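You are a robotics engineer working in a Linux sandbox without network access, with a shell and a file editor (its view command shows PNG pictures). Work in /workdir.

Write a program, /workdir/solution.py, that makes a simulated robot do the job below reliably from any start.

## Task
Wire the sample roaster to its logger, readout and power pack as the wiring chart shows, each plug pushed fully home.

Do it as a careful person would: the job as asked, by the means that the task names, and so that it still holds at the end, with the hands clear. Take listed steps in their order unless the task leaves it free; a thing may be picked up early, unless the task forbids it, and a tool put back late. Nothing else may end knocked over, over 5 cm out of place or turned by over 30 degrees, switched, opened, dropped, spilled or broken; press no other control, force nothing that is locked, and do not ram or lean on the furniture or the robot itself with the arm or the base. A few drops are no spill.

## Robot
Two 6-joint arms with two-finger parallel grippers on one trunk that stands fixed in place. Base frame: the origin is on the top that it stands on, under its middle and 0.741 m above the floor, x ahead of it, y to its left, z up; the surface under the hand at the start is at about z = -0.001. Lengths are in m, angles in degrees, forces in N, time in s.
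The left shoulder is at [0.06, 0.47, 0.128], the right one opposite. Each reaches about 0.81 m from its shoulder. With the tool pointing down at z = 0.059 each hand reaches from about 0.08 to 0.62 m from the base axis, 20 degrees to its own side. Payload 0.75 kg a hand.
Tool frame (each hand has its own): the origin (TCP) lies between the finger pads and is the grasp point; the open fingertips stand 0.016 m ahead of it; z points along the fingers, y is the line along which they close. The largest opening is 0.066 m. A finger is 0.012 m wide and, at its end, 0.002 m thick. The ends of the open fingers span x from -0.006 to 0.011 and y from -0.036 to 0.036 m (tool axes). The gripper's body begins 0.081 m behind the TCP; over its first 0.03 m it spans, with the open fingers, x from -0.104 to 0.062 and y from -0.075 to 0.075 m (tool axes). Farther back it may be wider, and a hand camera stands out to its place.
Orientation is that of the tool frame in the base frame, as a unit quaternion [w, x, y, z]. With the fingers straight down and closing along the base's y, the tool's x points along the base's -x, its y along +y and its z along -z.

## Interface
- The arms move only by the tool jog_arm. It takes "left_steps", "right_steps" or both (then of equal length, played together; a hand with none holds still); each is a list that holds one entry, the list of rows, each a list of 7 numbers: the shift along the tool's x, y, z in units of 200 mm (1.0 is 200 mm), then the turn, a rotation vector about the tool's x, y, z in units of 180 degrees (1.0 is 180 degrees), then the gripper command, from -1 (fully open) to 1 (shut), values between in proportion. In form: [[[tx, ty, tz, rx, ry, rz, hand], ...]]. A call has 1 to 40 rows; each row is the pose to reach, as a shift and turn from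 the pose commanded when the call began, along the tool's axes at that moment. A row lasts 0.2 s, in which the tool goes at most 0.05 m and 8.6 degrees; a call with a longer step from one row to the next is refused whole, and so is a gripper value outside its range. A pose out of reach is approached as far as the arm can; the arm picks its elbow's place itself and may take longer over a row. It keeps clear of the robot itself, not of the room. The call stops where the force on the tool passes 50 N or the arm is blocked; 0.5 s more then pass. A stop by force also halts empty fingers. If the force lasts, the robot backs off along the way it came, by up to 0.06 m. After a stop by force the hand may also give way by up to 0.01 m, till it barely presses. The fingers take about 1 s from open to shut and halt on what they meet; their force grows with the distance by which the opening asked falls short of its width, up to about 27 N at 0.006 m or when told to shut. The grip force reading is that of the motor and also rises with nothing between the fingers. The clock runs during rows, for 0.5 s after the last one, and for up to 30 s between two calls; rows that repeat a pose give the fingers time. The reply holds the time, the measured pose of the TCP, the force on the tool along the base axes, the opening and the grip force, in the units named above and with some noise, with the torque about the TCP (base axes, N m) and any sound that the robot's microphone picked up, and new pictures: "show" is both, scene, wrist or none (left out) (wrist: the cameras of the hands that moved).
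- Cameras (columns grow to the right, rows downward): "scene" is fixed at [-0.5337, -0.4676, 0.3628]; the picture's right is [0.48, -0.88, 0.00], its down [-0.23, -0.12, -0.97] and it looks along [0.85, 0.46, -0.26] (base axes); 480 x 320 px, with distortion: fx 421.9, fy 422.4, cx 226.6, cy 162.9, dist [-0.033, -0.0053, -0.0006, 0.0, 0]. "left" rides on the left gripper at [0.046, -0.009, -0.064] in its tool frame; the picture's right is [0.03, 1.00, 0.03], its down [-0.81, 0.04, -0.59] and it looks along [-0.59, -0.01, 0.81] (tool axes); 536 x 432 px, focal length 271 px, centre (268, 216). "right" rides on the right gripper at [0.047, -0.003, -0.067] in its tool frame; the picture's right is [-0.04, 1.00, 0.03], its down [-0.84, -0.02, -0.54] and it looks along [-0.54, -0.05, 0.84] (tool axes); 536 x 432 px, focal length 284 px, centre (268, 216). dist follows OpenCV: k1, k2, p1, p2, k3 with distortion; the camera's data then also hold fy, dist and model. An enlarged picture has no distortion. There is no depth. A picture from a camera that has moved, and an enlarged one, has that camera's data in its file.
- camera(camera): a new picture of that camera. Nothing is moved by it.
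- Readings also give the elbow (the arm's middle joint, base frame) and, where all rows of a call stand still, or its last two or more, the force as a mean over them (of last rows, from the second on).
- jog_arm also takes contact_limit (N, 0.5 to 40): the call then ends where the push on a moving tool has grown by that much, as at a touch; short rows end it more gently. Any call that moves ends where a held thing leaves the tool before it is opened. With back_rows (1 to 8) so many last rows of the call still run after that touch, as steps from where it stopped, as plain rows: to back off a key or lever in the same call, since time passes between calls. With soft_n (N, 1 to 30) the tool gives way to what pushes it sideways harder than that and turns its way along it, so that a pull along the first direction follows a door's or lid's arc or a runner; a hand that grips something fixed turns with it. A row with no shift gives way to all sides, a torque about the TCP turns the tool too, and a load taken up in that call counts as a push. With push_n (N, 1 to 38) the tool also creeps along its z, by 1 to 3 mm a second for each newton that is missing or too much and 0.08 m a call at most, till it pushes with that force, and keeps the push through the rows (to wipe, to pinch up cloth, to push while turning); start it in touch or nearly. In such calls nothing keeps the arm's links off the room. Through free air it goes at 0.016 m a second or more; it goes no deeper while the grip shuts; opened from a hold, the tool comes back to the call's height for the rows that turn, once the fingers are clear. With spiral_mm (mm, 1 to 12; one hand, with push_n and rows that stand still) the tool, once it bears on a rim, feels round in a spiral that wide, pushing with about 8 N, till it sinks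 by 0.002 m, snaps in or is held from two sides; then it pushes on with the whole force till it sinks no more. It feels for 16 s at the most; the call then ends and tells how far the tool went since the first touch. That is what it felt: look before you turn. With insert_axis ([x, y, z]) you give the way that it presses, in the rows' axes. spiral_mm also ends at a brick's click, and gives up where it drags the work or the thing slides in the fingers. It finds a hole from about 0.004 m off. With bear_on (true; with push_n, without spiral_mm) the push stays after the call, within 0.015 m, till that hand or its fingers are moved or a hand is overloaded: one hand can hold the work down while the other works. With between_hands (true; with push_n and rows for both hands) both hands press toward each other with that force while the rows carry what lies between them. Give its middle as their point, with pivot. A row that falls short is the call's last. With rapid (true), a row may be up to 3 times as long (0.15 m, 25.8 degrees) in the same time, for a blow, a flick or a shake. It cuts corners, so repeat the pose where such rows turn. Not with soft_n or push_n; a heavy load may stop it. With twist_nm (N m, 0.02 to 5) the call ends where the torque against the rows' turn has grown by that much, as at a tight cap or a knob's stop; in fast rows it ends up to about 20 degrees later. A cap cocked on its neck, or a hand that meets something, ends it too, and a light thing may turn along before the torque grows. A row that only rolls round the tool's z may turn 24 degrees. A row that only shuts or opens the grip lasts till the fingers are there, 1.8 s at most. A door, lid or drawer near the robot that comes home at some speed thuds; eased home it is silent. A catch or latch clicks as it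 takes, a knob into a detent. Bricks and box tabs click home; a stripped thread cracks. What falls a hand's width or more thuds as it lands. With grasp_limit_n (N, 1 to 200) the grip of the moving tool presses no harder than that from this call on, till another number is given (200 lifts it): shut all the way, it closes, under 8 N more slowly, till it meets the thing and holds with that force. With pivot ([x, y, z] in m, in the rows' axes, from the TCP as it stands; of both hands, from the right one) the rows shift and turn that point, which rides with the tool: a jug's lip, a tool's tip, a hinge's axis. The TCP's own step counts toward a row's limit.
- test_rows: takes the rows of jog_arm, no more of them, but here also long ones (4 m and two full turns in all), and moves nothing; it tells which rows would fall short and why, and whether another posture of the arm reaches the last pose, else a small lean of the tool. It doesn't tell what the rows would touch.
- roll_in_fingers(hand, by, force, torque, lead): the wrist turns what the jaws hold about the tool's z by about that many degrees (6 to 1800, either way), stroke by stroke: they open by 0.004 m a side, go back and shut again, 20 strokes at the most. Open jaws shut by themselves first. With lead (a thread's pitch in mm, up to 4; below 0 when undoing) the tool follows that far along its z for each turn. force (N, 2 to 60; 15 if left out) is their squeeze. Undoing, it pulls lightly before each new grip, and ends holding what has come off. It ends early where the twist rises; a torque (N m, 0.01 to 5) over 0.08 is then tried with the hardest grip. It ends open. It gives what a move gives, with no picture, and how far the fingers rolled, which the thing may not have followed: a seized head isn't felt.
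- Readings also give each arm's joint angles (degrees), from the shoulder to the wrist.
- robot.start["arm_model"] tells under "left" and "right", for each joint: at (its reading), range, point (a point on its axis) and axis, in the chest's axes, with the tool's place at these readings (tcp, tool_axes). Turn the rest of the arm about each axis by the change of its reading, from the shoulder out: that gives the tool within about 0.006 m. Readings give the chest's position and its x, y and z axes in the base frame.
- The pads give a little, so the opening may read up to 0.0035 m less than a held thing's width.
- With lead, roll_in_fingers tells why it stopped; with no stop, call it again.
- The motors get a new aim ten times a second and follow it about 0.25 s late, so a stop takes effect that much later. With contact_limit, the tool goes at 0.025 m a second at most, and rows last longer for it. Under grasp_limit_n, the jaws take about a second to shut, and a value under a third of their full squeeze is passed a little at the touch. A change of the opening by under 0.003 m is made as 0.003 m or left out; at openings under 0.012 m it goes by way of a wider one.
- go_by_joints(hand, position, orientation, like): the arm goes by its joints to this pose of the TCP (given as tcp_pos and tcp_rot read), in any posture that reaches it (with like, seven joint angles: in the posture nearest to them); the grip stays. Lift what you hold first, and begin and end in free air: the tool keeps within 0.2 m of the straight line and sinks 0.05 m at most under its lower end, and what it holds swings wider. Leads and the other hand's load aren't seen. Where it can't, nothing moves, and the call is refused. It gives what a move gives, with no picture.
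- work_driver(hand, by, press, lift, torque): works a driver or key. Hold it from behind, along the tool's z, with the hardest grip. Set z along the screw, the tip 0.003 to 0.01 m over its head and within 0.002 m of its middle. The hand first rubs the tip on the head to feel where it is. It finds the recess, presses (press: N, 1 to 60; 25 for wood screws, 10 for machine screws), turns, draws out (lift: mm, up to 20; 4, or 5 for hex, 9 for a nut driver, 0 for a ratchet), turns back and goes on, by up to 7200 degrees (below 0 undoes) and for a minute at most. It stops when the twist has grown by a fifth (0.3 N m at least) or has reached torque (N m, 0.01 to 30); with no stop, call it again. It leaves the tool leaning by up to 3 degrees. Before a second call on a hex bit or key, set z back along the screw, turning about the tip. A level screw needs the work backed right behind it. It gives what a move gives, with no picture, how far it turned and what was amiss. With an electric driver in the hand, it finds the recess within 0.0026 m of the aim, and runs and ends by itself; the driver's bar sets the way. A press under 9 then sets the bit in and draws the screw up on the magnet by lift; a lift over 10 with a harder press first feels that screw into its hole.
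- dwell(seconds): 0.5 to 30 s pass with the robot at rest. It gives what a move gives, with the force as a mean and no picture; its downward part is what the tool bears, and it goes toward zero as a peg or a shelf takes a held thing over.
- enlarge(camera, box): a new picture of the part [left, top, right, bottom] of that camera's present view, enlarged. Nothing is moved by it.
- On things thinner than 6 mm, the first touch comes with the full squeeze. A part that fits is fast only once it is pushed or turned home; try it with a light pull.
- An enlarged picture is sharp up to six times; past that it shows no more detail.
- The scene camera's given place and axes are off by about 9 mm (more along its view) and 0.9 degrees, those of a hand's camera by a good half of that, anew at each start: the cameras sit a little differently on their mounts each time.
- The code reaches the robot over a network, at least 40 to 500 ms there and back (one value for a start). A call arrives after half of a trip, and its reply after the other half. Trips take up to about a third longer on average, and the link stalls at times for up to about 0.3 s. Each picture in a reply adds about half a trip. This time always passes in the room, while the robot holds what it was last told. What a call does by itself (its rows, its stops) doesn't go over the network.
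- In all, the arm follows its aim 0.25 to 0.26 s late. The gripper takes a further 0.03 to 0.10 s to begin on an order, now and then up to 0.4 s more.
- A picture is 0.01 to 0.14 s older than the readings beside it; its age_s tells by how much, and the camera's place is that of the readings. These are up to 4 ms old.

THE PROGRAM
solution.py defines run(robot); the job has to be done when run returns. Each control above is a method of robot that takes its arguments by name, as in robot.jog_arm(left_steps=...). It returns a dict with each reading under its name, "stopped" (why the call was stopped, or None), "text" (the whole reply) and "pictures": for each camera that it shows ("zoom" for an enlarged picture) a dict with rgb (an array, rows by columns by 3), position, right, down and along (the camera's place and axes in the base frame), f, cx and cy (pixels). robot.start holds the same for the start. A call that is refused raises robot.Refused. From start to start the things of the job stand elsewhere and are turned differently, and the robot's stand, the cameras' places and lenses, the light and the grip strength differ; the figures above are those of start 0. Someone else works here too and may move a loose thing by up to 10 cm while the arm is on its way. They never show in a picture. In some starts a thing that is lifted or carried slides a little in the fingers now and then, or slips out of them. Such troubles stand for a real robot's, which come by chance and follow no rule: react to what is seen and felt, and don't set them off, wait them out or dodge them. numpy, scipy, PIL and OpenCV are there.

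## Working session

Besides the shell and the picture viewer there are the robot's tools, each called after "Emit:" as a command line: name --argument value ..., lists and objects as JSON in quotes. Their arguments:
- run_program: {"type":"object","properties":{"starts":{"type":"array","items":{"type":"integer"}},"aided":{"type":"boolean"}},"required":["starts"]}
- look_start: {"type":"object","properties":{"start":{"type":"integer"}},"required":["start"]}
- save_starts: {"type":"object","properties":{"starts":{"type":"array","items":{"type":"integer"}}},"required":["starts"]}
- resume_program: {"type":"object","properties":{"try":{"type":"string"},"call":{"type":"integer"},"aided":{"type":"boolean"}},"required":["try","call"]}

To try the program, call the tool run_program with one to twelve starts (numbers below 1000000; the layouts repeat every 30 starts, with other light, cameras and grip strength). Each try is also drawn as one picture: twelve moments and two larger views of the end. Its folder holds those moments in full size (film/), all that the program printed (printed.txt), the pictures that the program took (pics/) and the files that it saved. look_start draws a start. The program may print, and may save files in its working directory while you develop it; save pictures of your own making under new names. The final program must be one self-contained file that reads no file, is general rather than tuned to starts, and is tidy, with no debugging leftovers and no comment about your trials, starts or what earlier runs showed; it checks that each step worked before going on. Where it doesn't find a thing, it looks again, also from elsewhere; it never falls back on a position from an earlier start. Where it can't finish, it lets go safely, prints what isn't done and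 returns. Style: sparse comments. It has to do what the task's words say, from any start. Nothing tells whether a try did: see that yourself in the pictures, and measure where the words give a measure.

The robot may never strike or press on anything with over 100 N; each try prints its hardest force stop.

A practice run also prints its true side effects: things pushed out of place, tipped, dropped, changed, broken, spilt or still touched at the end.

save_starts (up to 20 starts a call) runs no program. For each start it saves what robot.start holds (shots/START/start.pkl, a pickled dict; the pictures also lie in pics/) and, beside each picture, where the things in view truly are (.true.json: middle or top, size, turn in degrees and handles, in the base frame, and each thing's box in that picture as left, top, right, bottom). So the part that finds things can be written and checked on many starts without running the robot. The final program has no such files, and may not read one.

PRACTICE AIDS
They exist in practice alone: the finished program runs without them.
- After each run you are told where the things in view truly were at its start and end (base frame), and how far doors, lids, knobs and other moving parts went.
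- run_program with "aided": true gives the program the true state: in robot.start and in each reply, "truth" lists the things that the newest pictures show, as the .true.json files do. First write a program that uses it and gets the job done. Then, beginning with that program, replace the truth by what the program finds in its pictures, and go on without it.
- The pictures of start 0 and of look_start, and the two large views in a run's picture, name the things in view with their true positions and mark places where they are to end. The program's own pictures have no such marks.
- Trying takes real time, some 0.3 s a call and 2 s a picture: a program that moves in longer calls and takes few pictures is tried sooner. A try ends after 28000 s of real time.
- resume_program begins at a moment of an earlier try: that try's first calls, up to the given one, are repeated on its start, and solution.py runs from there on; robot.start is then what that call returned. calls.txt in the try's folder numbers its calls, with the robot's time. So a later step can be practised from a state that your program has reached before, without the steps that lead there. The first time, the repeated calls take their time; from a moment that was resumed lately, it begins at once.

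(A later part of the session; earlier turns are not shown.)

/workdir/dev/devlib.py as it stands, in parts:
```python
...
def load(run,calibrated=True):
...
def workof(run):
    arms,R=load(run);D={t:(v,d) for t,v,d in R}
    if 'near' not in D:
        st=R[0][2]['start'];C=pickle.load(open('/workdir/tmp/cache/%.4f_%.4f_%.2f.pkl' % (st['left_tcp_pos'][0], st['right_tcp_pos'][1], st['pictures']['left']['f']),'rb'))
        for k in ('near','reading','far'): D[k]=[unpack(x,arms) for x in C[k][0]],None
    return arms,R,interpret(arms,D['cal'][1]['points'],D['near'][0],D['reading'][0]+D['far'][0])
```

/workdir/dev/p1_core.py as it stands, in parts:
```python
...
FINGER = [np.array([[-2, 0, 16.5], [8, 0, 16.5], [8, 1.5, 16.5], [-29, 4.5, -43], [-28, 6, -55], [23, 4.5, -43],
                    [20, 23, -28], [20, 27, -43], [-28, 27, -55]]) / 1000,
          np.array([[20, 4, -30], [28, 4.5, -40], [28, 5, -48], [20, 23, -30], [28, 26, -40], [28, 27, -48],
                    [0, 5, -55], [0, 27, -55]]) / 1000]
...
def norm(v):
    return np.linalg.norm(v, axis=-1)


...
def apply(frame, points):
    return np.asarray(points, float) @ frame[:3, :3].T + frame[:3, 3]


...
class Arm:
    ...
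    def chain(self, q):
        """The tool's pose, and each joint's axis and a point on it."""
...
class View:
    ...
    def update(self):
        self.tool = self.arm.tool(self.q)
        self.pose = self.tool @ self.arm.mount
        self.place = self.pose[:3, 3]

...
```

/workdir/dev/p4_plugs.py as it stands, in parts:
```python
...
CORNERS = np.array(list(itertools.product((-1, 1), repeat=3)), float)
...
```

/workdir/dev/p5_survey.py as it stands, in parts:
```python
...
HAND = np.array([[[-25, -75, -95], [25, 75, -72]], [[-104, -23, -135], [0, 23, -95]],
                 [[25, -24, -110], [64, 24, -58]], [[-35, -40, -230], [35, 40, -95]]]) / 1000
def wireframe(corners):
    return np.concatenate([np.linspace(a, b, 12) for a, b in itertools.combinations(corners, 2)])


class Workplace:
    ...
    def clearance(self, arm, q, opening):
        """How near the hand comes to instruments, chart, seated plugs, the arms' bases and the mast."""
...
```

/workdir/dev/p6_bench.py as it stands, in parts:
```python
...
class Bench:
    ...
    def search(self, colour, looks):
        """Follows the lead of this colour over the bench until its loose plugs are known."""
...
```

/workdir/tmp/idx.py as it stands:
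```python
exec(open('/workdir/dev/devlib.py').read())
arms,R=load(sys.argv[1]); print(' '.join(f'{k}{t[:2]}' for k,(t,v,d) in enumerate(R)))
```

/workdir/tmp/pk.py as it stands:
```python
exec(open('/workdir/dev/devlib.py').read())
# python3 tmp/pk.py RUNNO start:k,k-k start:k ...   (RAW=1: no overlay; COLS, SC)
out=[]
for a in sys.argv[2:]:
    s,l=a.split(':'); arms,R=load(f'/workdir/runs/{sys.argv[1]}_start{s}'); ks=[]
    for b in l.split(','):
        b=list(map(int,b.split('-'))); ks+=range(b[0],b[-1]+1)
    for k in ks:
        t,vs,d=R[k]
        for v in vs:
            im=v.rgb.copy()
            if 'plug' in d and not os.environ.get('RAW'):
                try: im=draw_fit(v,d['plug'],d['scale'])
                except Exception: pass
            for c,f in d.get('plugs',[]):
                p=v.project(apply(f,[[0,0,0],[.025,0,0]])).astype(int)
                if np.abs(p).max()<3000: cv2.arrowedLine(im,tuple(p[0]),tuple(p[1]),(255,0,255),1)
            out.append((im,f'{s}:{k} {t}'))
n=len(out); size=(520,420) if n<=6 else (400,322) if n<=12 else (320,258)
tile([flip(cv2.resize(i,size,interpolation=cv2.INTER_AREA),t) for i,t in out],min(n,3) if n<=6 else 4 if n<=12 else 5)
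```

View /workdir/tmp/m.png

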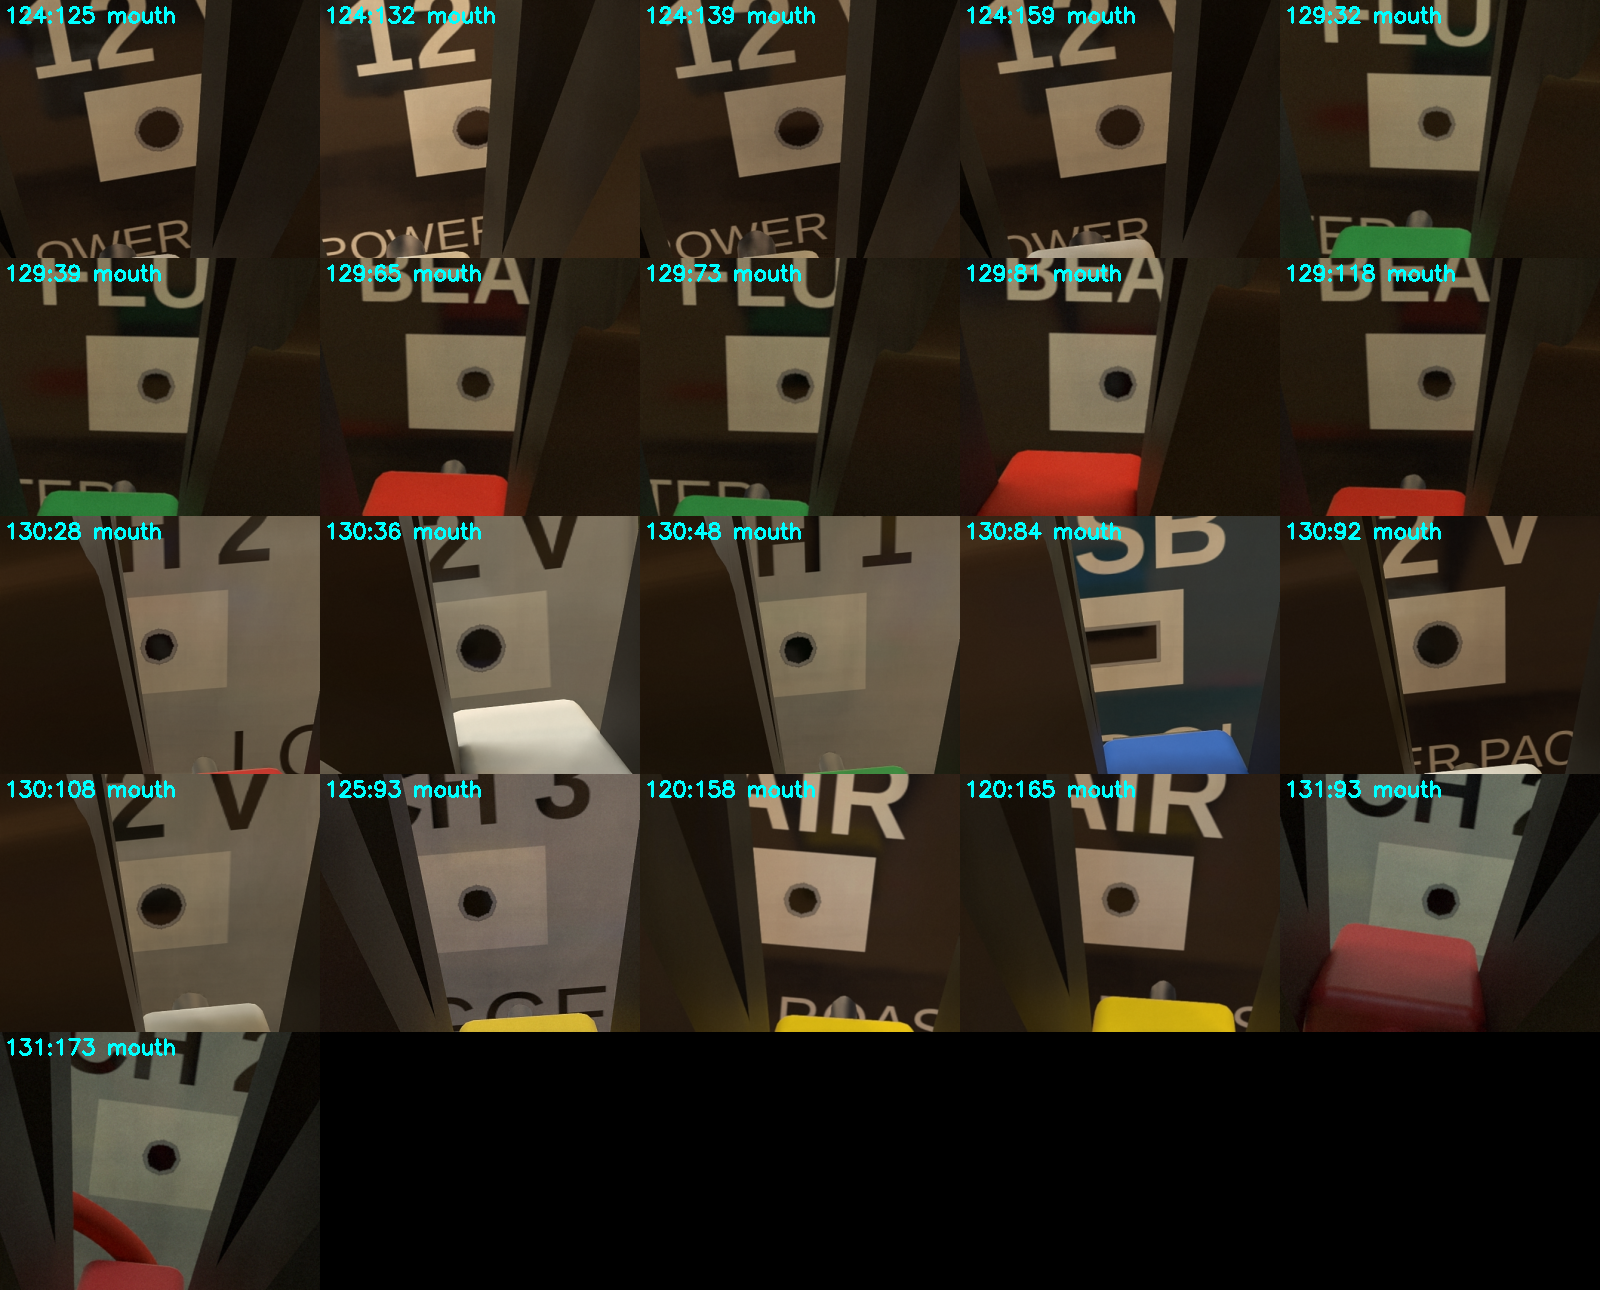

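```bash
cd /workdir && grep -E '(press|shove) [0-9.]+ \[ *-[0-9]{2}' runs/019*/log.txt | cut -c15-100; echo; grep -A1 '~' runs/019*/log.txt | grep -v -E 'pop|held \[|^--' | sed -E 's/runs.019_start//; s/\/log.txt.//; s/the readings are from after the stop//; s/stopped in //; s/the force on the tool passed its limit//; s/ +/ /g' | cut -c1-150
```

```text
121/log.txt:[ 51]     shove 20 [-73.9  46.2 -11.2] False
121/log.txt:[ 51]     shove 27 [-114.1   68.1  -10.5] False

120[ 16] ~ 42.5 ['row 4 (right hand): the arm was blocked; one']
120[ 16] press 17.5 [12.6 0.4 0.2] *
120[ 61] ~ 327.6 ['row 4 (right hand): the arm was blocked; one']
120[ 61] press 17.5 [13.3 0.4 -0.2] *
120[ 75] ~ 450.9 ['row 14 (left hand): at 55 N (); one']
120[ 75] shove 27 [ 0.4 -1.2 1.7] False
120[102] ~ 697.3 ['row 7 (right hand): at 50 N (); one']
120[102] shove 39 [-1.7 1. 0. ] False
120[103] ~ 723.4 ['row 6 (right hand): at 50 N (); one']
120[103] shove 33 [-2.2 0.4 0.9] False
120[103] ~ 726.0 ['row 6 (right hand): at 50 N (); one']
120[103] shove 39 [-1.1 0.5 0.7] False
120[113] ~ 814.0 ['row 6 (right hand): at 50 N (); one']
120[113] shove 33 [-1.6 1.1 1.4] False
120[113] ~ 816.5 ['row 6 (right hand): at 55 N (); one']
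120[113] shove 39 [-1.3 1. 1. ] False
120[114] ~ 838.8 ['row 6 (right hand): at 53 N (); one']
120[114] shove 27 [-2.4 0.6 0.1] False
120[114] ~ 841.3 ['row 6 (right hand): at 55 N (); one']
120[114] shove 33 [-2.3 0.7 -0.1] False
120[114] ~ 843.9 ['row 6 (right hand): at 60 N (); one']
120[114] shove 39 [-1.8 0.7 0.1] False
121[ 35] ~ 207.1 ['row 6 (left hand): the arm was blocked; one']
121[ 35] shove 27 [0.5 0.6 1.1] False
121[ 51] shove 20 [-73.9 46.2 -11.2] False
121[134] ~ 848.0 ['row 9 (right hand): the arm was blocked; one']
121[134] shove 27 [-0.2 0.7 2.3] False
121[135] ~ 871.1 ['row 9 (right hand): the arm was blocked; one']
121[135] shove 27 [0.3 0.5 2.6] False
122[ 97] ~ 592.9 ['row 8 (right hand): at 50 N (); one']
122[ 97] !! trouble the right arm did not get where it was sent
122[199] ~ 1284.5 ['row 13 (left hand): the arm was blocked; one']
122[199] shove 27 [-2.9 -1.5 3.7] False
122[203] ~ 1340.9 ['row 12 (right hand): at 51 N (); one']
122[203] shove 27 [-2. 0.4 2.5] False
122[214] ~ 1426.5 ['row 13 (left hand): the arm was blocked; one']
122[214] shove 27 [-2.6 -1.7 3.6] False
122[220] ~ 1480.4 ['row 6 (right hand): the arm was blocked; one']
122[220] shove 27 [-2.9 1.2 2.8] False
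122[220] ~ 1483.0 ['row 6 (right hand): the arm was blocked; one']
122[220] shove 33 [-2.9 1.4 2.7] False
122[220] ~ 1485.7 ['row 6 (right hand): the arm was blocked; one']
122[220] shove 39 [-3. 1.3 2.8] False
123[ 70] ~ 414.5 ['row 6 (left hand): the arm was blocked; one']
123[ 70] shove 27 [ 1.1 -0.4 0.7] False
123[101] ~ 613.0 ['row 6 (right hand): the arm was blocked; one']
123[101] shove 27 [0.8 0. 2.2] False
123[101] ~ 615.6 ['row 5 (right hand): the arm was blocked; one']
123[101] shove 33 [0.8 0.1 2.1] False
123[101] ~ 618.2 ['row 6 (right hand): the arm was blocked; one']
123[101] shove 39 [0.8 0.1 2.1] False
123[102] ~ 639.1 ['row 6 (right hand): the arm was blocked; one']
123[102] shove 27 [-1.9 -0.4 3.6] False
123[105] ~ 656.4 ["right hand out of reach, : row 25 (row 25: the arm would meet the robot's body; short by 0.021 m and 0.0 degrees)"]
123[105] hover [-0.3 1. 0.2] [0. 0.01 1. ] 1.0 z 6.5
123[106] ~ 658.0 ["right hand out of reach, : row 4 (row 4: the arm would meet the robot's body; short by 0.007 m and 0.0 degrees)"]
123[106] hover [-0.3 -0.5 -0.7] [0.02 0.02 1. ] 1.0 z 5.8
123[136] ~ 861.7 ['row 6 (right hand): the arm was blocked; one']
123[136] shove 27 [-1.1 0.3 4.9] False
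124[ 62] ~ 318.5 ["right hand out of reach, : row 21 (row 21: the arm would meet the robot's body; short by 0.018 m and 0.0 degrees)"]
124[ 62] !! trouble the right arm did not get where it was sent
124[140] ~ 816.1 ['row 5 (right hand): the held thing left the tool; one']
124[140] !! trouble the right hand has met something
124[161] ~ 958.9 ['row 4 (right hand): at 56 N (); one']
124[161] shove 20 [-2.7 3.8 4.3] False
124[161] ~ 961.7 ['row 5 (right hand): at 66 N (); one']
124[161] shove 27 [-2.8 3.9 3.8] False
124[162] ~ 984.0 ['row 6 (right hand): at 53 N (); one']
124[162] shove 27 [1.4 8.7 1.8] False
124[162] ~ 986.8 ['row 5 (right hand): at 59 N (); one']
124[162] shove 33 [1.4 8.6 0.7] False
124[162] ~ 989.5 ['row 5 (right hand): at 70 N (); one']
124[162] shove 39 [ 1.2 8.6 -0.2] False
124[163] ~ 1006.3 ['row 4 (right hand): the held thing left the tool; one']
124[163] !! trouble the right arm did not get where it was sent
124[187] ~ 1182.1 ['row 7 (right hand): the arm was blocked (hand on something outside); one']
124[187] shove 27 [ 9.4 -3.1 12.4] False
124[188] ~ 1204.7 ['row 7 (right hand): the arm was blocked (hand on something outside); one']
124[188] shove 27 [ 9.4 -3.4 12. ] False
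125[ 16] ~ 46.2 ['row 4 (right hand): the arm was blocked; one']
125[ 16] press 17.5 [13.5 0.2 0. ] *
125[124] ~ 778.4 ['row 7 (left hand): at 53 N (); one']
125[124] shove 39 [1.2 3.2 1.8] False
126[ 53] ~ 328.5 ['row 6 (left hand): at 50 N (); one']
126[ 53] shove 27 [-1.5 -0.9 1.9] False
126[ 54] ~ 349.7 ['row 7 (left hand): at 50 N (); one']
126[ 54] shove 27 [-0.9 0. 3.4] False
126[ 80] ~ 514.1 ["right hand out of reach, : row 3 (row 3: the arm would meet the robot's body; short by 0.021 m and 0.0 degrees)"]
126[ 80] hover [ 0.2 1.2 -0.6] [-0. 0.01 1. ] 0.95 z 5.6
126[ 81] ~ 515.7 ["right hand out of reach, : row 1 (row 1: the arm would meet the robot's body; short by 0.011 m and 1.0 degrees)"]
126[ 81] hover [0. 0.1 0. ] [-0. 0.01 1. ] 0.95 z 5.7
126[ 82] ~ 517.0 ["right hand out of reach, : row 1 (row 1: the arm would meet the robot's body; short by 0.004 m and 0.0 degrees)"]
126[ 82] miss [-1.2 6.7 46.7]
126[ 86] ~ 540.7 ["right hand out of reach, : row 5 (row 5: the arm would meet the robot's body; short by 0.028 m and 1.0 degrees)"]
126[ 86] !! trouble the right arm did not get where it was sent
126[135] ~ 869.8 ["right hand out of reach, : row 21 (row 21: the arm would meet the robot's body; short by 0.01 m and 0.0 degrees)"]
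126[135] down [ 1. -0.3 -0.2]
127[ 16] ~ 61.0 ['row 4 (right hand): the arm was blocked; one']
127[ 16] press 17.5 [13.8 0.3 -0.8] *
127[ 55] ~ 377.5 ['row 6 (left hand): at 58 N (); one']
127[ 55] shove 27 [-2.9 -0.9 0.1] False
127[ 55] ~ 381.0 ['row 5 (left hand): at 57 N (); one']
127[ 55] shove 33 [-2.8 -0.9 0. ] False
127[ 55] ~ 384.6 ['row 6 (left hand): at 60 N (); one']
127[ 55] shove 39 [-2.6 -0.9 -0. ] False
127[ 70] ~ 521.1 ['row 5 (right hand): at 59 N (); one']
127[ 70] shove 27 [-2.6 0.5 -0.9] False
127[ 71] ~ 547.3 ['row 4 (right hand): at 54 N (); one']
127[ 71] shove 20 [-2.4 0.5 1.7] False
127[ 71] ~ 551.2 ['row 7 (right hand): at 54 N (); one']
127[ 71] shove 27 [-2.3 0.5 1.6] False
127[106] ~ 810.9 ['row 9 (left hand): at 56 N (); one']
127[106] shove 27 [-2.8 -1.3 1.6] False
127[140] ~ 1044.5 ['row 7 (left hand): at 54 N (); one']
127[140] shove 27 [-3.7 -1.2 2.2] False
128[ 88] ~ 497.7 ['row 13 (right hand): at 54 N (); one']
128[ 88] shove 27 [-2.5 -1.1 2.5] False
128[115] ~ 686.9 ['row 5 (right hand): at 54 N (); one']
128[115] shove 27 [-1.7 -1.2 1.8] False
128[115] ~ 689.5 ['row 5 (right hand): at 58 N (); one']
128[115] shove 33 [ 0.1 -1.3 1.7] False
128[115] ~ 692.2 ['row 6 (right hand): at 64 N (); one']
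128[115] shove 39 [ 0.3 -1.2 1.8] False
128[121] ~ 735.1 ['row 4 (right hand): the arm was blocked; one']
128[121] shove 20 [-3.5 -1. 3.8] False
128[121] ~ 738.0 ['row 6 (right hand): the arm was blocked; one']
128[121] shove 27 [-3.5 -1. 3.9] False
128[127] ~ 794.4 ['row 14 (right hand): at 50 N (); one']
128[127] shove 27 [-3.4 -1. 1. ] False
129[ 16] ~ 48.1 ['row 4 (right hand): the arm was blocked; one']
129[ 16] press 17.5 [13.2 0.7 -0.3] *
129[ 90] ~ 487.4 ['row 4 (right hand): the arm was blocked; one']
129[ 90] press 17.5 [12.9 -0.1 -0.5] *
130[191] ~ 1133.8 ['row 4 (right hand): the arm was blocked; one']
130[191] shove 20 [-2.7 -0.2 2.8] False
130[191] ~ 1136.7 ['row 6 (right hand): the arm was blocked; one']
130[191] shove 27 [-2.8 0.4 2.5] False
131[ 20] ~ 160.8 ['row 6 (right hand): the arm was blocked; one']
131[ 20] press 25.0 [11.9 0.7 0.1] 
131[ 20] ~ 163.6 ['row 5 (right hand): the arm was blocked; one']
131[ 20] press 32.5 [13.4 0.6 0. ] *
```

```bash
cd /workdir; sed -n '/^\[103\] == next/,/^\[108\]/p' runs/019_start123/log.txt | cut -c1-140 | head -5; grep -E '^\[ (7[89]|8[0-6])\]' runs/019_start126/log.txt | grep -E 'inspect|grip'; grep -E '^\[ 6[0-2]\]' runs/019_start124/log.txt | grep -E 'inspect|grip'; grep -E '^\[13[3-6]\]' runs/019_start126/log.txt | grep -E 'inspect|grip|tow'; cat > tmp/x.py <<'EOF'
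exec(open('/workdir/dev/devlib.py').read())
def log(*a): pass
for st,ks in ((123,(105,106)),(126,(80,81))):
    arms,R,work=workof(f'/workdir/runs/019_start{st}')
    for k in ks:
        v=R[k][1][0]; arm=v.arm
        tool,_,J=arm.chain(v.q)
        f=work.finger+[0,v.width/2,0]
        print(st,k,np.degrees(v.q).round(0),tool[:3,3],'clear',work.clearance(arm,v.q,v.width).round(4))
        parts={'fing':np.r_[f,f*[1,-1,1]]}; parts.update({n:wireframe(b.mean(0)+CORNERS*(b[1]-b[0])/2) for n,b in zip(('rail','brack','cam','wrist'),HAND)})
        for n,p in parts.items():
            p=apply(tool,p); r=norm((p-arm.points[0])[:,:2]); i=r.argmin()
            up=np.linspace(J[1],J[2],40); d=norm(p[:,None]-up); m=np.hypot(p[:,0]+.3*np.maximum(p[:,2]-.08,0),p[:,1])
            print('   ',n,'r %.3f z %.3f'%(r[i],p[i,2]),'upper arm %.3f at z %.3f'%(d.min(),up[d.min(0).argmin(),2]),'mast %.3f z %.3f'%(m.min(),p[m.argmin(),2]))
        print('   elbow',J[2],'wrist',J[4])
EOF
python3 tmp/x.py
```

```text
[103] == next yellow 5
[104] inspect yellow [ 0.1744 -0.4053 -0.0014] -111 1.0 d [-0.267  0.006]
[105] grip 0.1 right 35 0 False winding -108
[105]    ~ 656.4 ["right hand out of reach, : row 25 (row 25: the arm would meet the robot's body; short by 0.021 m and 0.0 degrees)"]
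[105]   hover [-0.3  1.   0.2] [0.   0.01 1.  ] 1.0 z 6.5
[ 79] inspect white [ 0.1714 -0.3932  0.0057] -87 1.0 d [-0.168  0.006]
[ 80] grip 1.63 right 40 0 False winding -76
[ 85] inspect white [ 0.1714 -0.3933  0.0057] -87 0.99 d [-0.168  0.006]
[ 86] grip 2.12 right 40 -0.004 False winding -76
[ 61] inspect blue [ 0.1812 -0.3983  0.0012] -102 0.91 d [-0.138  0.007]
[ 62] grip 0.04 right 30 0 False winding -90
[134] inspect white [ 0.1743 -0.4633  0.0059] -99 0.96 d [-0.152  0.006]
[135] tow 0.14 13 right [0.006 0.09  0.   ]
123 105 [ 49.  -8. 139. -13.  82. 162.] [ 0.1874 -0.394   0.0734] clear 0.0205
    fing r 0.129 z 0.081 upper arm 0.131 at z 0.128 mast 0.372 z 0.097
    rail r 0.134 z 0.147 upper arm 0.132 at z 0.151 mast 0.338 z 0.137
    brack r 0.110 z 0.211 upper arm 0.105 at z 0.214 mast 0.383 z 0.184
    cam r 0.181 z 0.107 upper arm 0.182 at z 0.128 mast 0.350 z 0.127
    wrist r 0.149 z 0.171 upper arm 0.146 at z 0.183 mast 0.337 z 0.242
   elbow [ 0.0721 -0.4561  0.4333] wrist [ 0.2223 -0.2856  0.2375]
123 106 [ 50.  -5. 142. -13.  77. 164.] [ 0.1782 -0.3971  0.0529] clear 0.0128
    fing r 0.122 z 0.054 upper arm 0.126 at z 0.128 mast 0.371 z 0.076
    rail r 0.127 z 0.126 upper arm 0.127 at z 0.136 mast 0.334 z 0.116
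    brack r 0.102 z 0.191 upper arm 0.095 at z 0.198 mast 0.376 z 0.163
    cam r 0.172 z 0.086 upper arm 0.177 at z 0.128 mast 0.342 z 0.106
    wrist r 0.141 z 0.151 upper arm 0.138 at z 0.167 mast 0.327 z 0.220
   elbow [ 0.0797 -0.4463  0.4323] wrist [ 0.2131 -0.287   0.2159]
126 80 [ 62.  -7. 140. -16.  83. 156.] [ 0.1702 -0.382   0.0725] clear 0.0156
    fing r 0.119 z 0.095 upper arm 0.120 at z 0.144 mast 0.357 z 0.095
    rail r 0.116 z 0.148 upper arm 0.115 at z 0.159 mast 0.326 z 0.135
    brack r 0.115 z 0.213 upper arm 0.110 at z 0.222 mast 0.348 z 0.179
    cam r 0.166 z 0.104 upper arm 0.168 at z 0.128 mast 0.307 z 0.120
    wrist r 0.139 z 0.171 upper arm 0.136 at z 0.183 mast 0.277 z 0.233
   elbow [ 0.0697 -0.4517  0.4334] wrist [ 0.1726 -0.2577  0.2289]
126 81 [ 62.  -7. 140. -16.  83. 156.] [ 0.1698 -0.3823  0.072 ] clear 0.0151
    fing r 0.121 z 0.101 upper arm 0.122 at z 0.144 mast 0.358 z 0.094
    rail r 0.116 z 0.148 upper arm 0.114 at z 0.152 mast 0.326 z 0.135
    brack r 0.115 z 0.212 upper arm 0.109 at z 0.222 mast 0.348 z 0.179
    cam r 0.166 z 0.103 upper arm 0.168 at z 0.128 mast 0.307 z 0.120
    wrist r 0.139 z 0.170 upper arm 0.136 at z 0.183 mast 0.277 z 0.232
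   elbow [ 0.0697 -0.4517  0.4334] wrist [ 0.1722 -0.258   0.2284]
```

```bash
cd /workdir && cat > tmp/x.py <<'EOF'
exec(open('/workdir/dev/devlib.py').read())
def log(*a): pass
fin=np.concatenate([wireframe(part) for part in FINGER]); rows=[]
for st in range(120,132):
    arms,R=load(f'/workdir/runs/019_start{st}')
    for k,(t,vs,d) in enumerate(R):
      for v in vs:
        arm=v.arm; tool,_,J=arm.chain(v.q)
        f=fin+[0,v.width/2,0]
        parts={'fing':np.r_[f,f*[1,-1,1]]}; parts.update({n:wireframe(b.mean(0)+CORNERS*(b[1]-b[0])/2) for n,b in zip(('rail','brack','cam','wrist'),HAND)})
        for n,p in parts.items():
            p=apply(tool,p); r=norm((p-arm.points[0])[:,:2]); i=r.argmin(); rows.append((n,r[i],p[i,2],st,k,t,np.degrees(v.q[2])))
for n in parts:
    seen=set();o=[]
    for r in sorted(x for x in rows if x[0]==n):
        if (r[3],r[5]) in seen: continue
        seen.add((r[3],r[5])); o.append('r%.3f z%.3f %d:%d %s e%.0f'%r[1:])
    print(n,' | '.join(o[:7]))
EOF
python3 tmp/x.py
```

```text
fing r0.106 z0.191 124:83 top e135 | r0.107 z0.187 123:82 top e135 | r0.109 z0.182 126:108 top e137 | r0.110 z0.204 127:77 top e134 | r0.113 z0.203 120:33 top e134 | r0.116 z0.195 130:177 top e135 | r0.117 z0.122 125:90 hover e144
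rail r0.092 z0.127 120:93 held e159 | r0.097 z0.116 120:89 mouth e159 | r0.100 z0.227 127:77 top e134 | r0.101 z0.223 124:83 top e135 | r0.104 z0.211 126:108 top e137 | r0.105 z0.227 120:33 top e134 | r0.105 z0.227 120:122 inspect e133
brack r0.101 z0.165 125:91 hover e146 | r0.102 z0.191 123:106 hover e142 | r0.105 z0.150 126:106 tow e145 | r0.110 z0.157 131:17 hover e142 | r0.112 z0.189 124:87 hover e144 | r0.115 z0.212 126:81 hover e140 | r0.117 z0.153 124:82 tow e144
cam r0.091 z0.144 131:3 near e159 | r0.095 z0.173 124:12 top e142 | r0.098 z0.215 125:88 top e135 | r0.098 z0.215 125:89 inspect e135 | r0.099 z0.121 124:125 mouth e159 | r0.099 z0.121 124:124 held e159 | r0.100 z0.204 126:113 top e137
wrist r0.052 z0.260 131:3 near e159 | r0.074 z0.249 120:93 held e159 | r0.078 z0.240 120:89 mouth e159 | r0.082 z0.229 126:146 mouth e160 | r0.082 z0.229 126:145 held e160 | r0.084 z0.244 124:125 mouth e159 | r0.084 z0.244 124:124 held e159
```

```bash
cd /workdir && cat > tmp/story.py <<'EOF'
import sys,re
# story.py RUNNO start 'green 2'
on=False;o=''
for l in open(f'/workdir/runs/{sys.argv[1]}_start{sys.argv[2]}/log.txt'):
    k=l[1:4].strip(); l=re.sub(r' +',' ',l[5:]).replace('[ ','[').replace(' ]',']').strip()
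    if l.startswith('== next'):
        on=re.search(sys.argv[3],l)
        if on: o+=f'\n[{k}] '+l[8]+l[-1]
    elif on and not l.startswith(('hover','label','down','before','search')):
        l=re.sub(r'(\.\d{3})\d',r'\1',l).replace('inspect ','').replace('!! trouble the','!!').replace('False','F').replace('True','T').replace('winding','w')
        o+=' ; '+re.sub(r'^(red|green|blue|white|yellow) ','',l)[:75]
print(o)
EOF
python3 tmp/story.py 019 125 'green 2'
```

```text
[43] g2 ; [0.416 0.123 -0.000] 107 0.96 d [-0.048 0.007] ; grip 1.37 left 25 0 T w 118 ; miss [-1.3 0.1 0.5] ; shut 11.4 ; lay down [0.381 0.112 -0.001] 60
[48] g2 ; [0.413 0.126 -0.001] 98 0.85 d [-0.051 0.006] ; grip 1.64 left 0 0.003 F w 109 ; miss [-0.4 0.6 -1.2] ; shut 11.4 ; lay down [0.373 0.070 -0.001] -11
[60] g2 ; [0.344 0.117 0.001] 48 0.94 d [-0.118 0.009] ; grip 0.07 left 30 0 F w 58 ; miss [0. -0.6 0.7] ; shut 16.8 ; !! fingers do not hold the green plug alone
[65] g2 ; [0.347 0.115 0.001] 44 0.95 d [-0.115 0.009] ; grip 2.18 left -25 -0.004 T w 54 ; miss [-0.8 -0.2 -0.] ; shut 18.1 ; !! fingers do not hold the green plug alone
[103] g2 ; [0.347 0.117 0.001] 43 0.92 d [-0.114 0.008] ; tow 0.06 1 left [-0.029 -0.027 0.] ; cord 4.5
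[107] g2 ; [0.299 0.100 0.001] 80 0.91 d [-0.159 0.008] ; tow 0.13 11 left [0.041 -0.044 0.] ; cord 0.6
[111] g2 ; [0.302 0.034 0.001] 119 0.97 d [-0.142 0.009] ; !! trouble no hand can get at the green plug
[113] g2 ; [0.301 0.034 0.001] 119 1.0 d [-0.144 0.009] ; !! trouble no hand can get at the green plug
[115] g2 ; [0.300 0.035 0.001] 119 0.94 d [-0.145 0.009] ; !! trouble no hand can get at the green plug
[125] g2 ; [0.302 0.034 0.001] 119 0.97 d [-0.142 0.009] ; !! trouble no hand can get at the green plug
[127] g2 ; [0.301 0.034 0.001] 119 1.0 d [-0.144 0.009] ; grip 1.82 left 25 0 T w 129 ; miss [-0.7 -1.7 2.2] ; shut 18.1 ; !! fingers do not hold the green plug alone
[132] g2 ; [0.299 0.033 0.002] 119 1.0 d [-0.146 0.01] ; grip 2.08 right 25 -0.004 F w 130 ; miss [0.3 0.3 0.4] ; shut 16.8 ; !! fingers do not hold the green plug alone
[137] g2 ; [0.298 0.030 0.001] 123 0.93 d [-0.146 0.009] ; tow 0.34 13 left [0.03 0.052 0.] ; cord 0.0
[141] g2 ; [0.293 0.032 0.001] 139 0.79 d [-0.151 0.009] ; tow 0.16 13 left [0.043 0.042 0.] ; cord 1.7
[145] g2 ; [0.322 0.059 0.001] 114 0.92 d [-0.128 0.009] ; grip 0.12 left 25 -0.004 F w 125 ; miss [-0.7 0.4 1.] ; shut 17.8 ; !! fingers do not hold the green plug alone
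[150] g2 ; [0.323 0.062 0.000] 109 0.9 d [-0.128 0.008] ; grip 0.62 left 25 -0.008 F w 120 ; !! green plug does not lie as it seemed to
[154] g2 ; [0.322 0.062 0.000] 109 0.91 d [-0.129 0.008] ; tow 0.08 1 right [0.014 -0.037 0.] ; cord 5.6
[158] g2 ; [0.326 0.021 0.001] 122 0.94 d [-0.117 0.009] ; grip 1.24 left 25 0 T w 133 ; miss [0.2 -2. -0.1] ; shut 18.1 ; !! fingers do not hold the green plug alone
[163] g2 ; [0.325 0.021 0.001] 122 0.93 d [-0.117 0.009] ; grip 1.45 right 25 0.003 F w 133 ; miss [-0.3 0.3 0.6] ; shut 17.6 ; !! fingers do not hold the green plug alone
[168] g2 ; [0.321 0.020 0.001] 125 0.97 d [-0.122 0.009] ; grip 1.65 left 15 -0.004 T w 136 ; miss [-0.1 -2.1 -0.9] ; shut 18.3 ; !! fingers do not hold the green plug alone
[173] g2 ; [0.321 0.019 0.001] 125 0.93 d [-0.121 0.009] ; grip 1.93 right 15 0.008 F w 135 ; miss [1.7 -0.5 0.1] ; shut 17.8 ; !! fingers do not hold the green plug alone
[178] g2 ; [0.320 0.019 0.001] 126 0.91 d [-0.123 0.009] ; grip 2.11 left 35 0 T w 137 ; miss [-0.1 -1.9 1.2] ; shut 18.6 ; !! fingers do not hold the green plug alone
[183] g2 ; [0.318 0.018 0.001] 127 0.96 d [-0.124 0.009] ; grip 2.59 left 25 0.003 T w 138 ; miss [-0.6 -1.8 -0.6] ; shut 18.6 ; !! fingers do not hold the green plug alone
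[188] g2 ; [0.318 0.017 0.001] 126 0.93 d [-0.123 0.009] ; grip 2.87 right 15 0.008 F w 137 ; miss [-1.4 -0.5 0.9] ; shut 17.6 ; !! fingers do not hold the green plug alone
[193] g2 ; [0.317 0.017 0.001] 127 0.93 d [-0.124 0.009] ; grip 3.24 left 35 -0.008 T w 138 ; miss [-0.5 -1.3 1.9] ; shut 17.0 ; !! fingers do not hold the green plug alone
[198] g2 ; [0.314 0.017 0.001] 128 0.85 d [-0.128 0.008] ; grip 3.06 right 0 -0.004 T w 139 ; miss [-0.4 -0.4 0.7] ; shut 16.5 ; lay down [0.344 0.050 -0.001] 72
[203] g2 ; [0.331 0.054 -0.000] 80 0.94 d [-0.118 0.007] ; tow 0.09 1 right [0.031 -0.026 0.] ; cord 5.9
[207] g2 ; [0.306 0.033 0.000] 117 0.92 d [-0.139 0.008] ; grip 2.93 right 35 0.003 F w 128 ; miss [-0.8 0.4 -0.4] ; shut 15.1 ; lay down [0.341 0.036 -0.001] -11
[212] g2 ; [0.311 0.047 -0.000] 106 0.9 d [-0.136 0.007] ; grip 1.72 left 25 -0.004 F w 116 ; miss [-0.3 0.4 3.9] ; shut 15.1 ; held [0.9 -3. 21.3] [-0. 0.4 0.2] 0.97 ; sight [-0. 0.29 0.09] 0.97 ; advance [0.2 -0.6 -0.3] for 0.1 0.0 -0.1 ; press 10 [6.6 0.5 0.5] ; press 10.0 [10.3 0.3 0.2] ; press 10.0 [12.8 0.3 0.1] * ; gap green 2 0.07 0.97 left ; gap red 0 0.27 1.0 left ; gap yellow 1 0.38 1.0 left ; gap green 3 0.3 1.0 right ; gap red 4 -0.05 1.0 right ; gap blue 6 0.01 1.0 right ; gap white 7 0.09 1.0 right ; gap blue 8 0.21 1.0 right ; gap white 9 0.04 1.0 right ; gap yellow 5 -0.02 1.0 right ; RESULT ++++++++++
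```

```bash
cd /workdir && python3 tmp/pk.py 019 125:43,48,60,63,65,68,111,112,145,148,158,161 && echo ok
```

```text
ok
```

View /workdir/tmp/m.png

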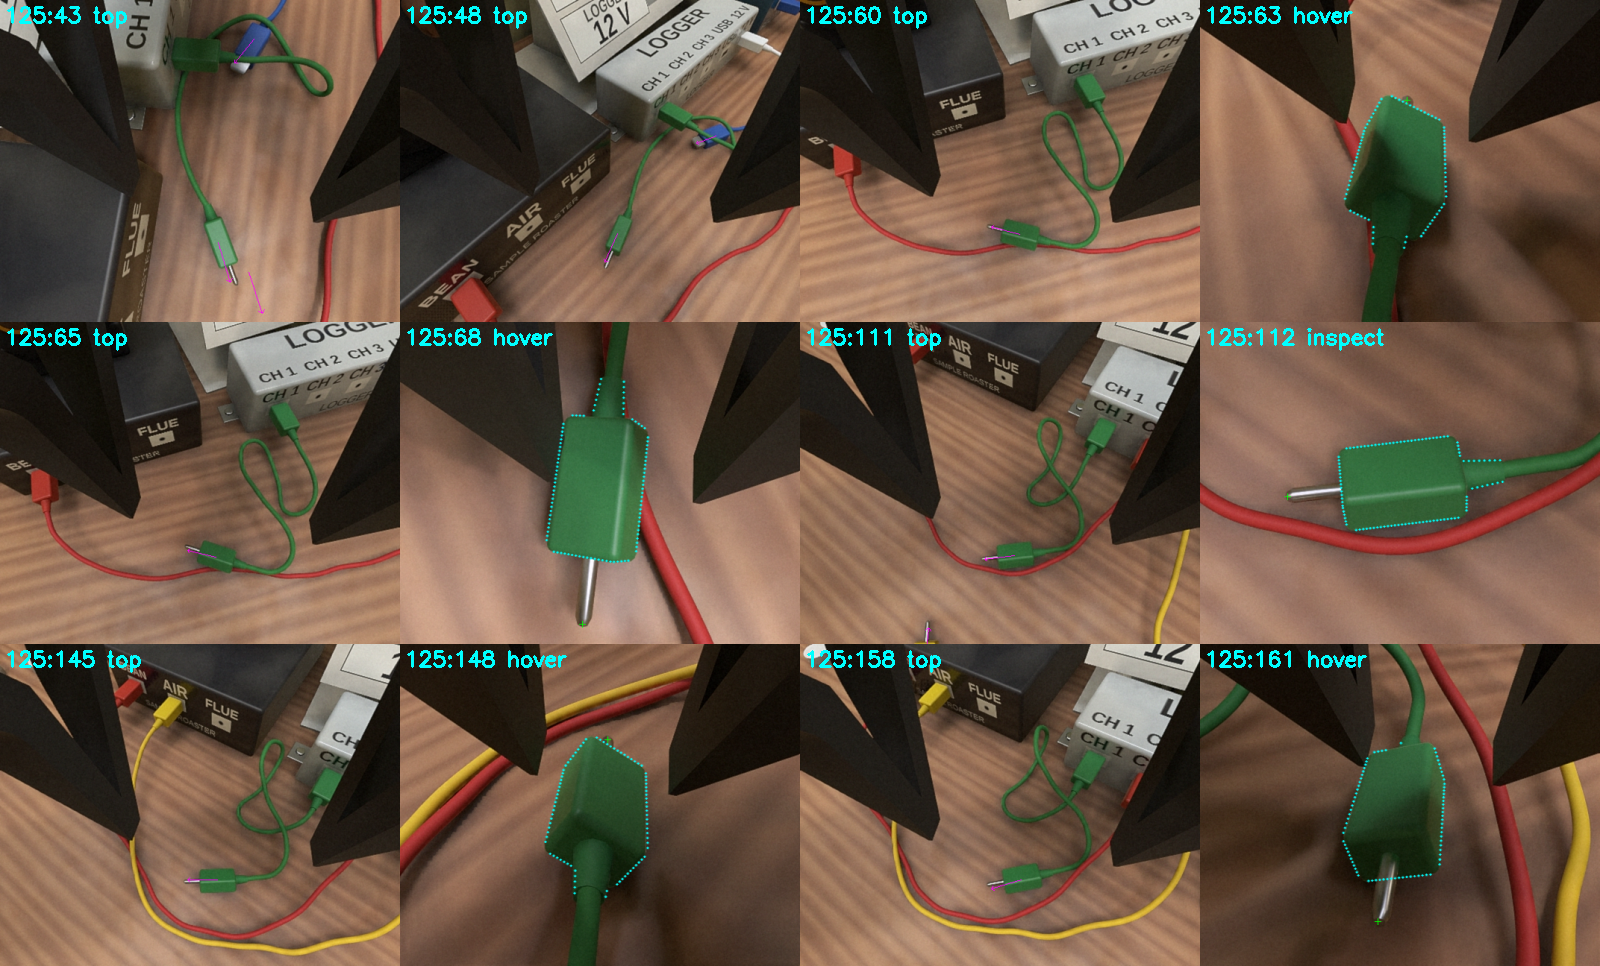

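```bash
cd /workdir; python3 tmp/story.py 019 131 'red 4' | cut -c1-260
```

```text
[51] r4 ; [0.264 -0.263 -0.002] -85 1.0 d [-0.1 0.007] ; tow 0.17 9 right [-0.078 0.045 0.] ; cord 2.9
[75] r4 ; [0.189 -0.229 -0.002] -111 0.95 d [-0.18 0.007] ; tow 0.09 1 right [0.035 0.083 0.] ; cord 5.7
[88] r4 ; [0.211 -0.159 -0.003] -136 0.98 d [-0.175 0.006] ; grip 0.21 left 40 0 F w -122 ; miss [-0.7 1.5 -0.8] ; shut 15.0 ; held [2.4 -0.3 15.8] [0.6 0.1 -0.2] 0.96 ; sight None 0.92 ; !! trouble something is in front of the socket for the red plug ; lay do
[96] r4 ; [0.271 -0.018 -0.003] 58 0.95 d [-0.15 0.007] ; grip 1.83 left 25 -0.008 T w -288 ; miss [0.3 -1. 0.7] ; shut 11.2 ; lay down [0.268 -0.014 -0.003] -100
[101] r4 ; [0.284 -0.013 -0.003] 145 0.73 d [-0.138 0.006] ; grip 1.02 right 25 0 F w -201 ; miss [-0.6 -0. 0.5] ; shut 11.2 ; lay down [0.280 0.035 -0.003] 146
[106] r4 ; [0.278 0.03 -0.003] 154 0.85 d [-0.155 0.006] ; grip 1.22 right 20 0.003 F w -193 ; miss [1.5 1.4 -1.5] ; shut 11.2 ; lay down [0.281 0.038 -0.003] 154
[111] r4 ; [0.276 0.029 -0.004] 155 0.84 d [-0.157 0.006] ; grip 1.29 left 25 0.008 F w -192 ; miss [1.6 -0.9 -0.1] ; shut 11.2 ; lay down [0.282 0.041 -0.003] -14
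[116] r4 ; [0.311 0.012 -0.003] -160 0.75 d [-0.119 0.006] ; tow 0.34 25 right [0.034 0.022 0.] ; cord 0.0
[120] r4 ; [0.325 -0.000 -0.003] -170 0.87 d [-0.101 0.007] ; tow 0.14 3 right [0.024 -0.032 0.] ; cord 2.1
[124] r4 ; [0.339 -0.024 -0.002] -163 0.89 d [-0.082 0.007] ; grip 1.34 right 0 0 F w -149 ; miss [-1.3 1.6 0.5] ; shut 11.2 ; lay down [0.282 0.04 -0.003] -163
[129] r4 ; [0.301 0.023 -0.003] -166 0.82 d [-0.131 0.006] ; tow 0.46 19 right [-0.024 -0.032 0.] ; cord 0.0
[133] r4 ; [0.300 0.023 -0.003] -169 0.85 d [-0.132 0.007] ; tow 0.47 23 right [0.04 0.003 0.] ; cord 0.6
[137] r4 ; [0.314 0.009 -0.003] -156 0.74 d [-0.115 0.006] ; grip 1.73 left 25 0.008 F w -142 ; miss [0.9 0.3 0.9] ; shut 11.2 ; lay down [0.279 0.028 -0.003] -14
[142] r4 ; [0.310 0.007 -0.002] -160 0.69 d [-0.118 0.007] ; tow 0.22 7 left [-0.031 0.116 0.] ; cord 2.5
[146] r4 ; [0.296 0.090 -0.002] -167 0.72 d [-0.152 0.007] ; grip 1.54 right 0 0.008 F w -153 ; miss [0.6 -0. -0.2] ; shut 11.2 ; lay down [0.266 0.081 -0.003] -170
[151] r4 ; [0.283 0.065 -0.002] -160 0.96 d [-0.16 0.007] ; grip 1.19 left 20 0 F w -146 ; miss [0.5 1.2 -0.1] ; shut 11.2 ; lay down [0.26 0.055 -0.003] -14
[156] r4 ; [0.282 0.047 -0.002] -141 0.93 d [-0.156 0.007] ; tow 0.12 33 right [0.053 -0.073 0.] ; cord 0.4
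[160] r4 ; [0.303 -0.011 -0.000] -119 0.9 d [-0.12 0.009] ; tow 0.28 29 right [0.053 0.027 0.] ; cord 2.1
[164] r4 ; [0.301 0.005 0.000] -134 0.9 d [-0.126 0.01] ; tow 0.43 13 left [-0.031 0.116 0.] ; cord 1.5
[168] r4 ; [0.305 0.079 0.006] -161 0.86 d [-0.142 0.016] ; grip 0.09 left 30 0 F w -147 ; miss [-1.2 0.3 1.1] ; shut 11.4 ; held [3.6 -0.7 21.3] [-2.6 -1.7 1.5] 0.9 ; sight None 0.97 ; !! trouble something is in front of the socket for the red plug ; lay down
[175] r4 ; [0.351 -0.019 -0.003] -48 0.88 d [-0.072 0.006] ; grip 1.38 left 20 0.008 F w -34 ; miss [0.3 -0.4 0.3] ; shut 11.2 ; lay down [0.262 0.063 -0.003] -14
[180] r4 ; [0.293 0.016 -0.003] -90 0.74 d [-0.138 0.006] ; tow 0.08 25 right [0.053 -0.027 0.] ; cord 1.9
[184] r4 ; [0.332 -0.008 -0.002] -83 0.55 d [-0.093 0.007] ; tow 0.18 23 right [0.02 0.035 0.] ; cord 2.3
[200] r4 ; !! red plug is no longer where it was
[212] r4 ; [0.319 0.003 -0.003] -113 0.77 d [-0.109 0.006] ; tow 0.37 23 left [0.021 0.056 0.] ; cord 1.1
[218] r4 ; [0.324 0.013 -0.003] -98 0.6 d [-0.106 0.006] ; !! trouble no hand can get at the red plug
[220] r4 ; [0.324 0.013 -0.003] -100 0.59 d [-0.106 0.007] ; !! trouble no hand can get at the red plug
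[222] r4 ; [0.325 0.013 -0.002] -100 0.58 d [-0.106 0.007] ; !! trouble no hand can get at the red plug
[224] r4
```

```bash
cd /workdir && python3 tmp/pk.py 019 131:51,75,88,92,96,101,116,146,168,175,184,218 && python3 tmp/idx.py runs/019_start131 2>/dev/null | tail -c 300
```

```text
175to 176in 177ho 178ho 179to 180to 181in 182to 183to 184to 185in 186to 187to 188to 189in 190to 191to 192to 193to 194in 195ho 196ho 197he 198mo 199se 200to 201to 202to 203to 204in 205ho 206ho 207he 208mo 209se 210to 211to 212to 213in 214to 215to 216to 217to 218to 219in 220to 221in 222to 223in 224to
```

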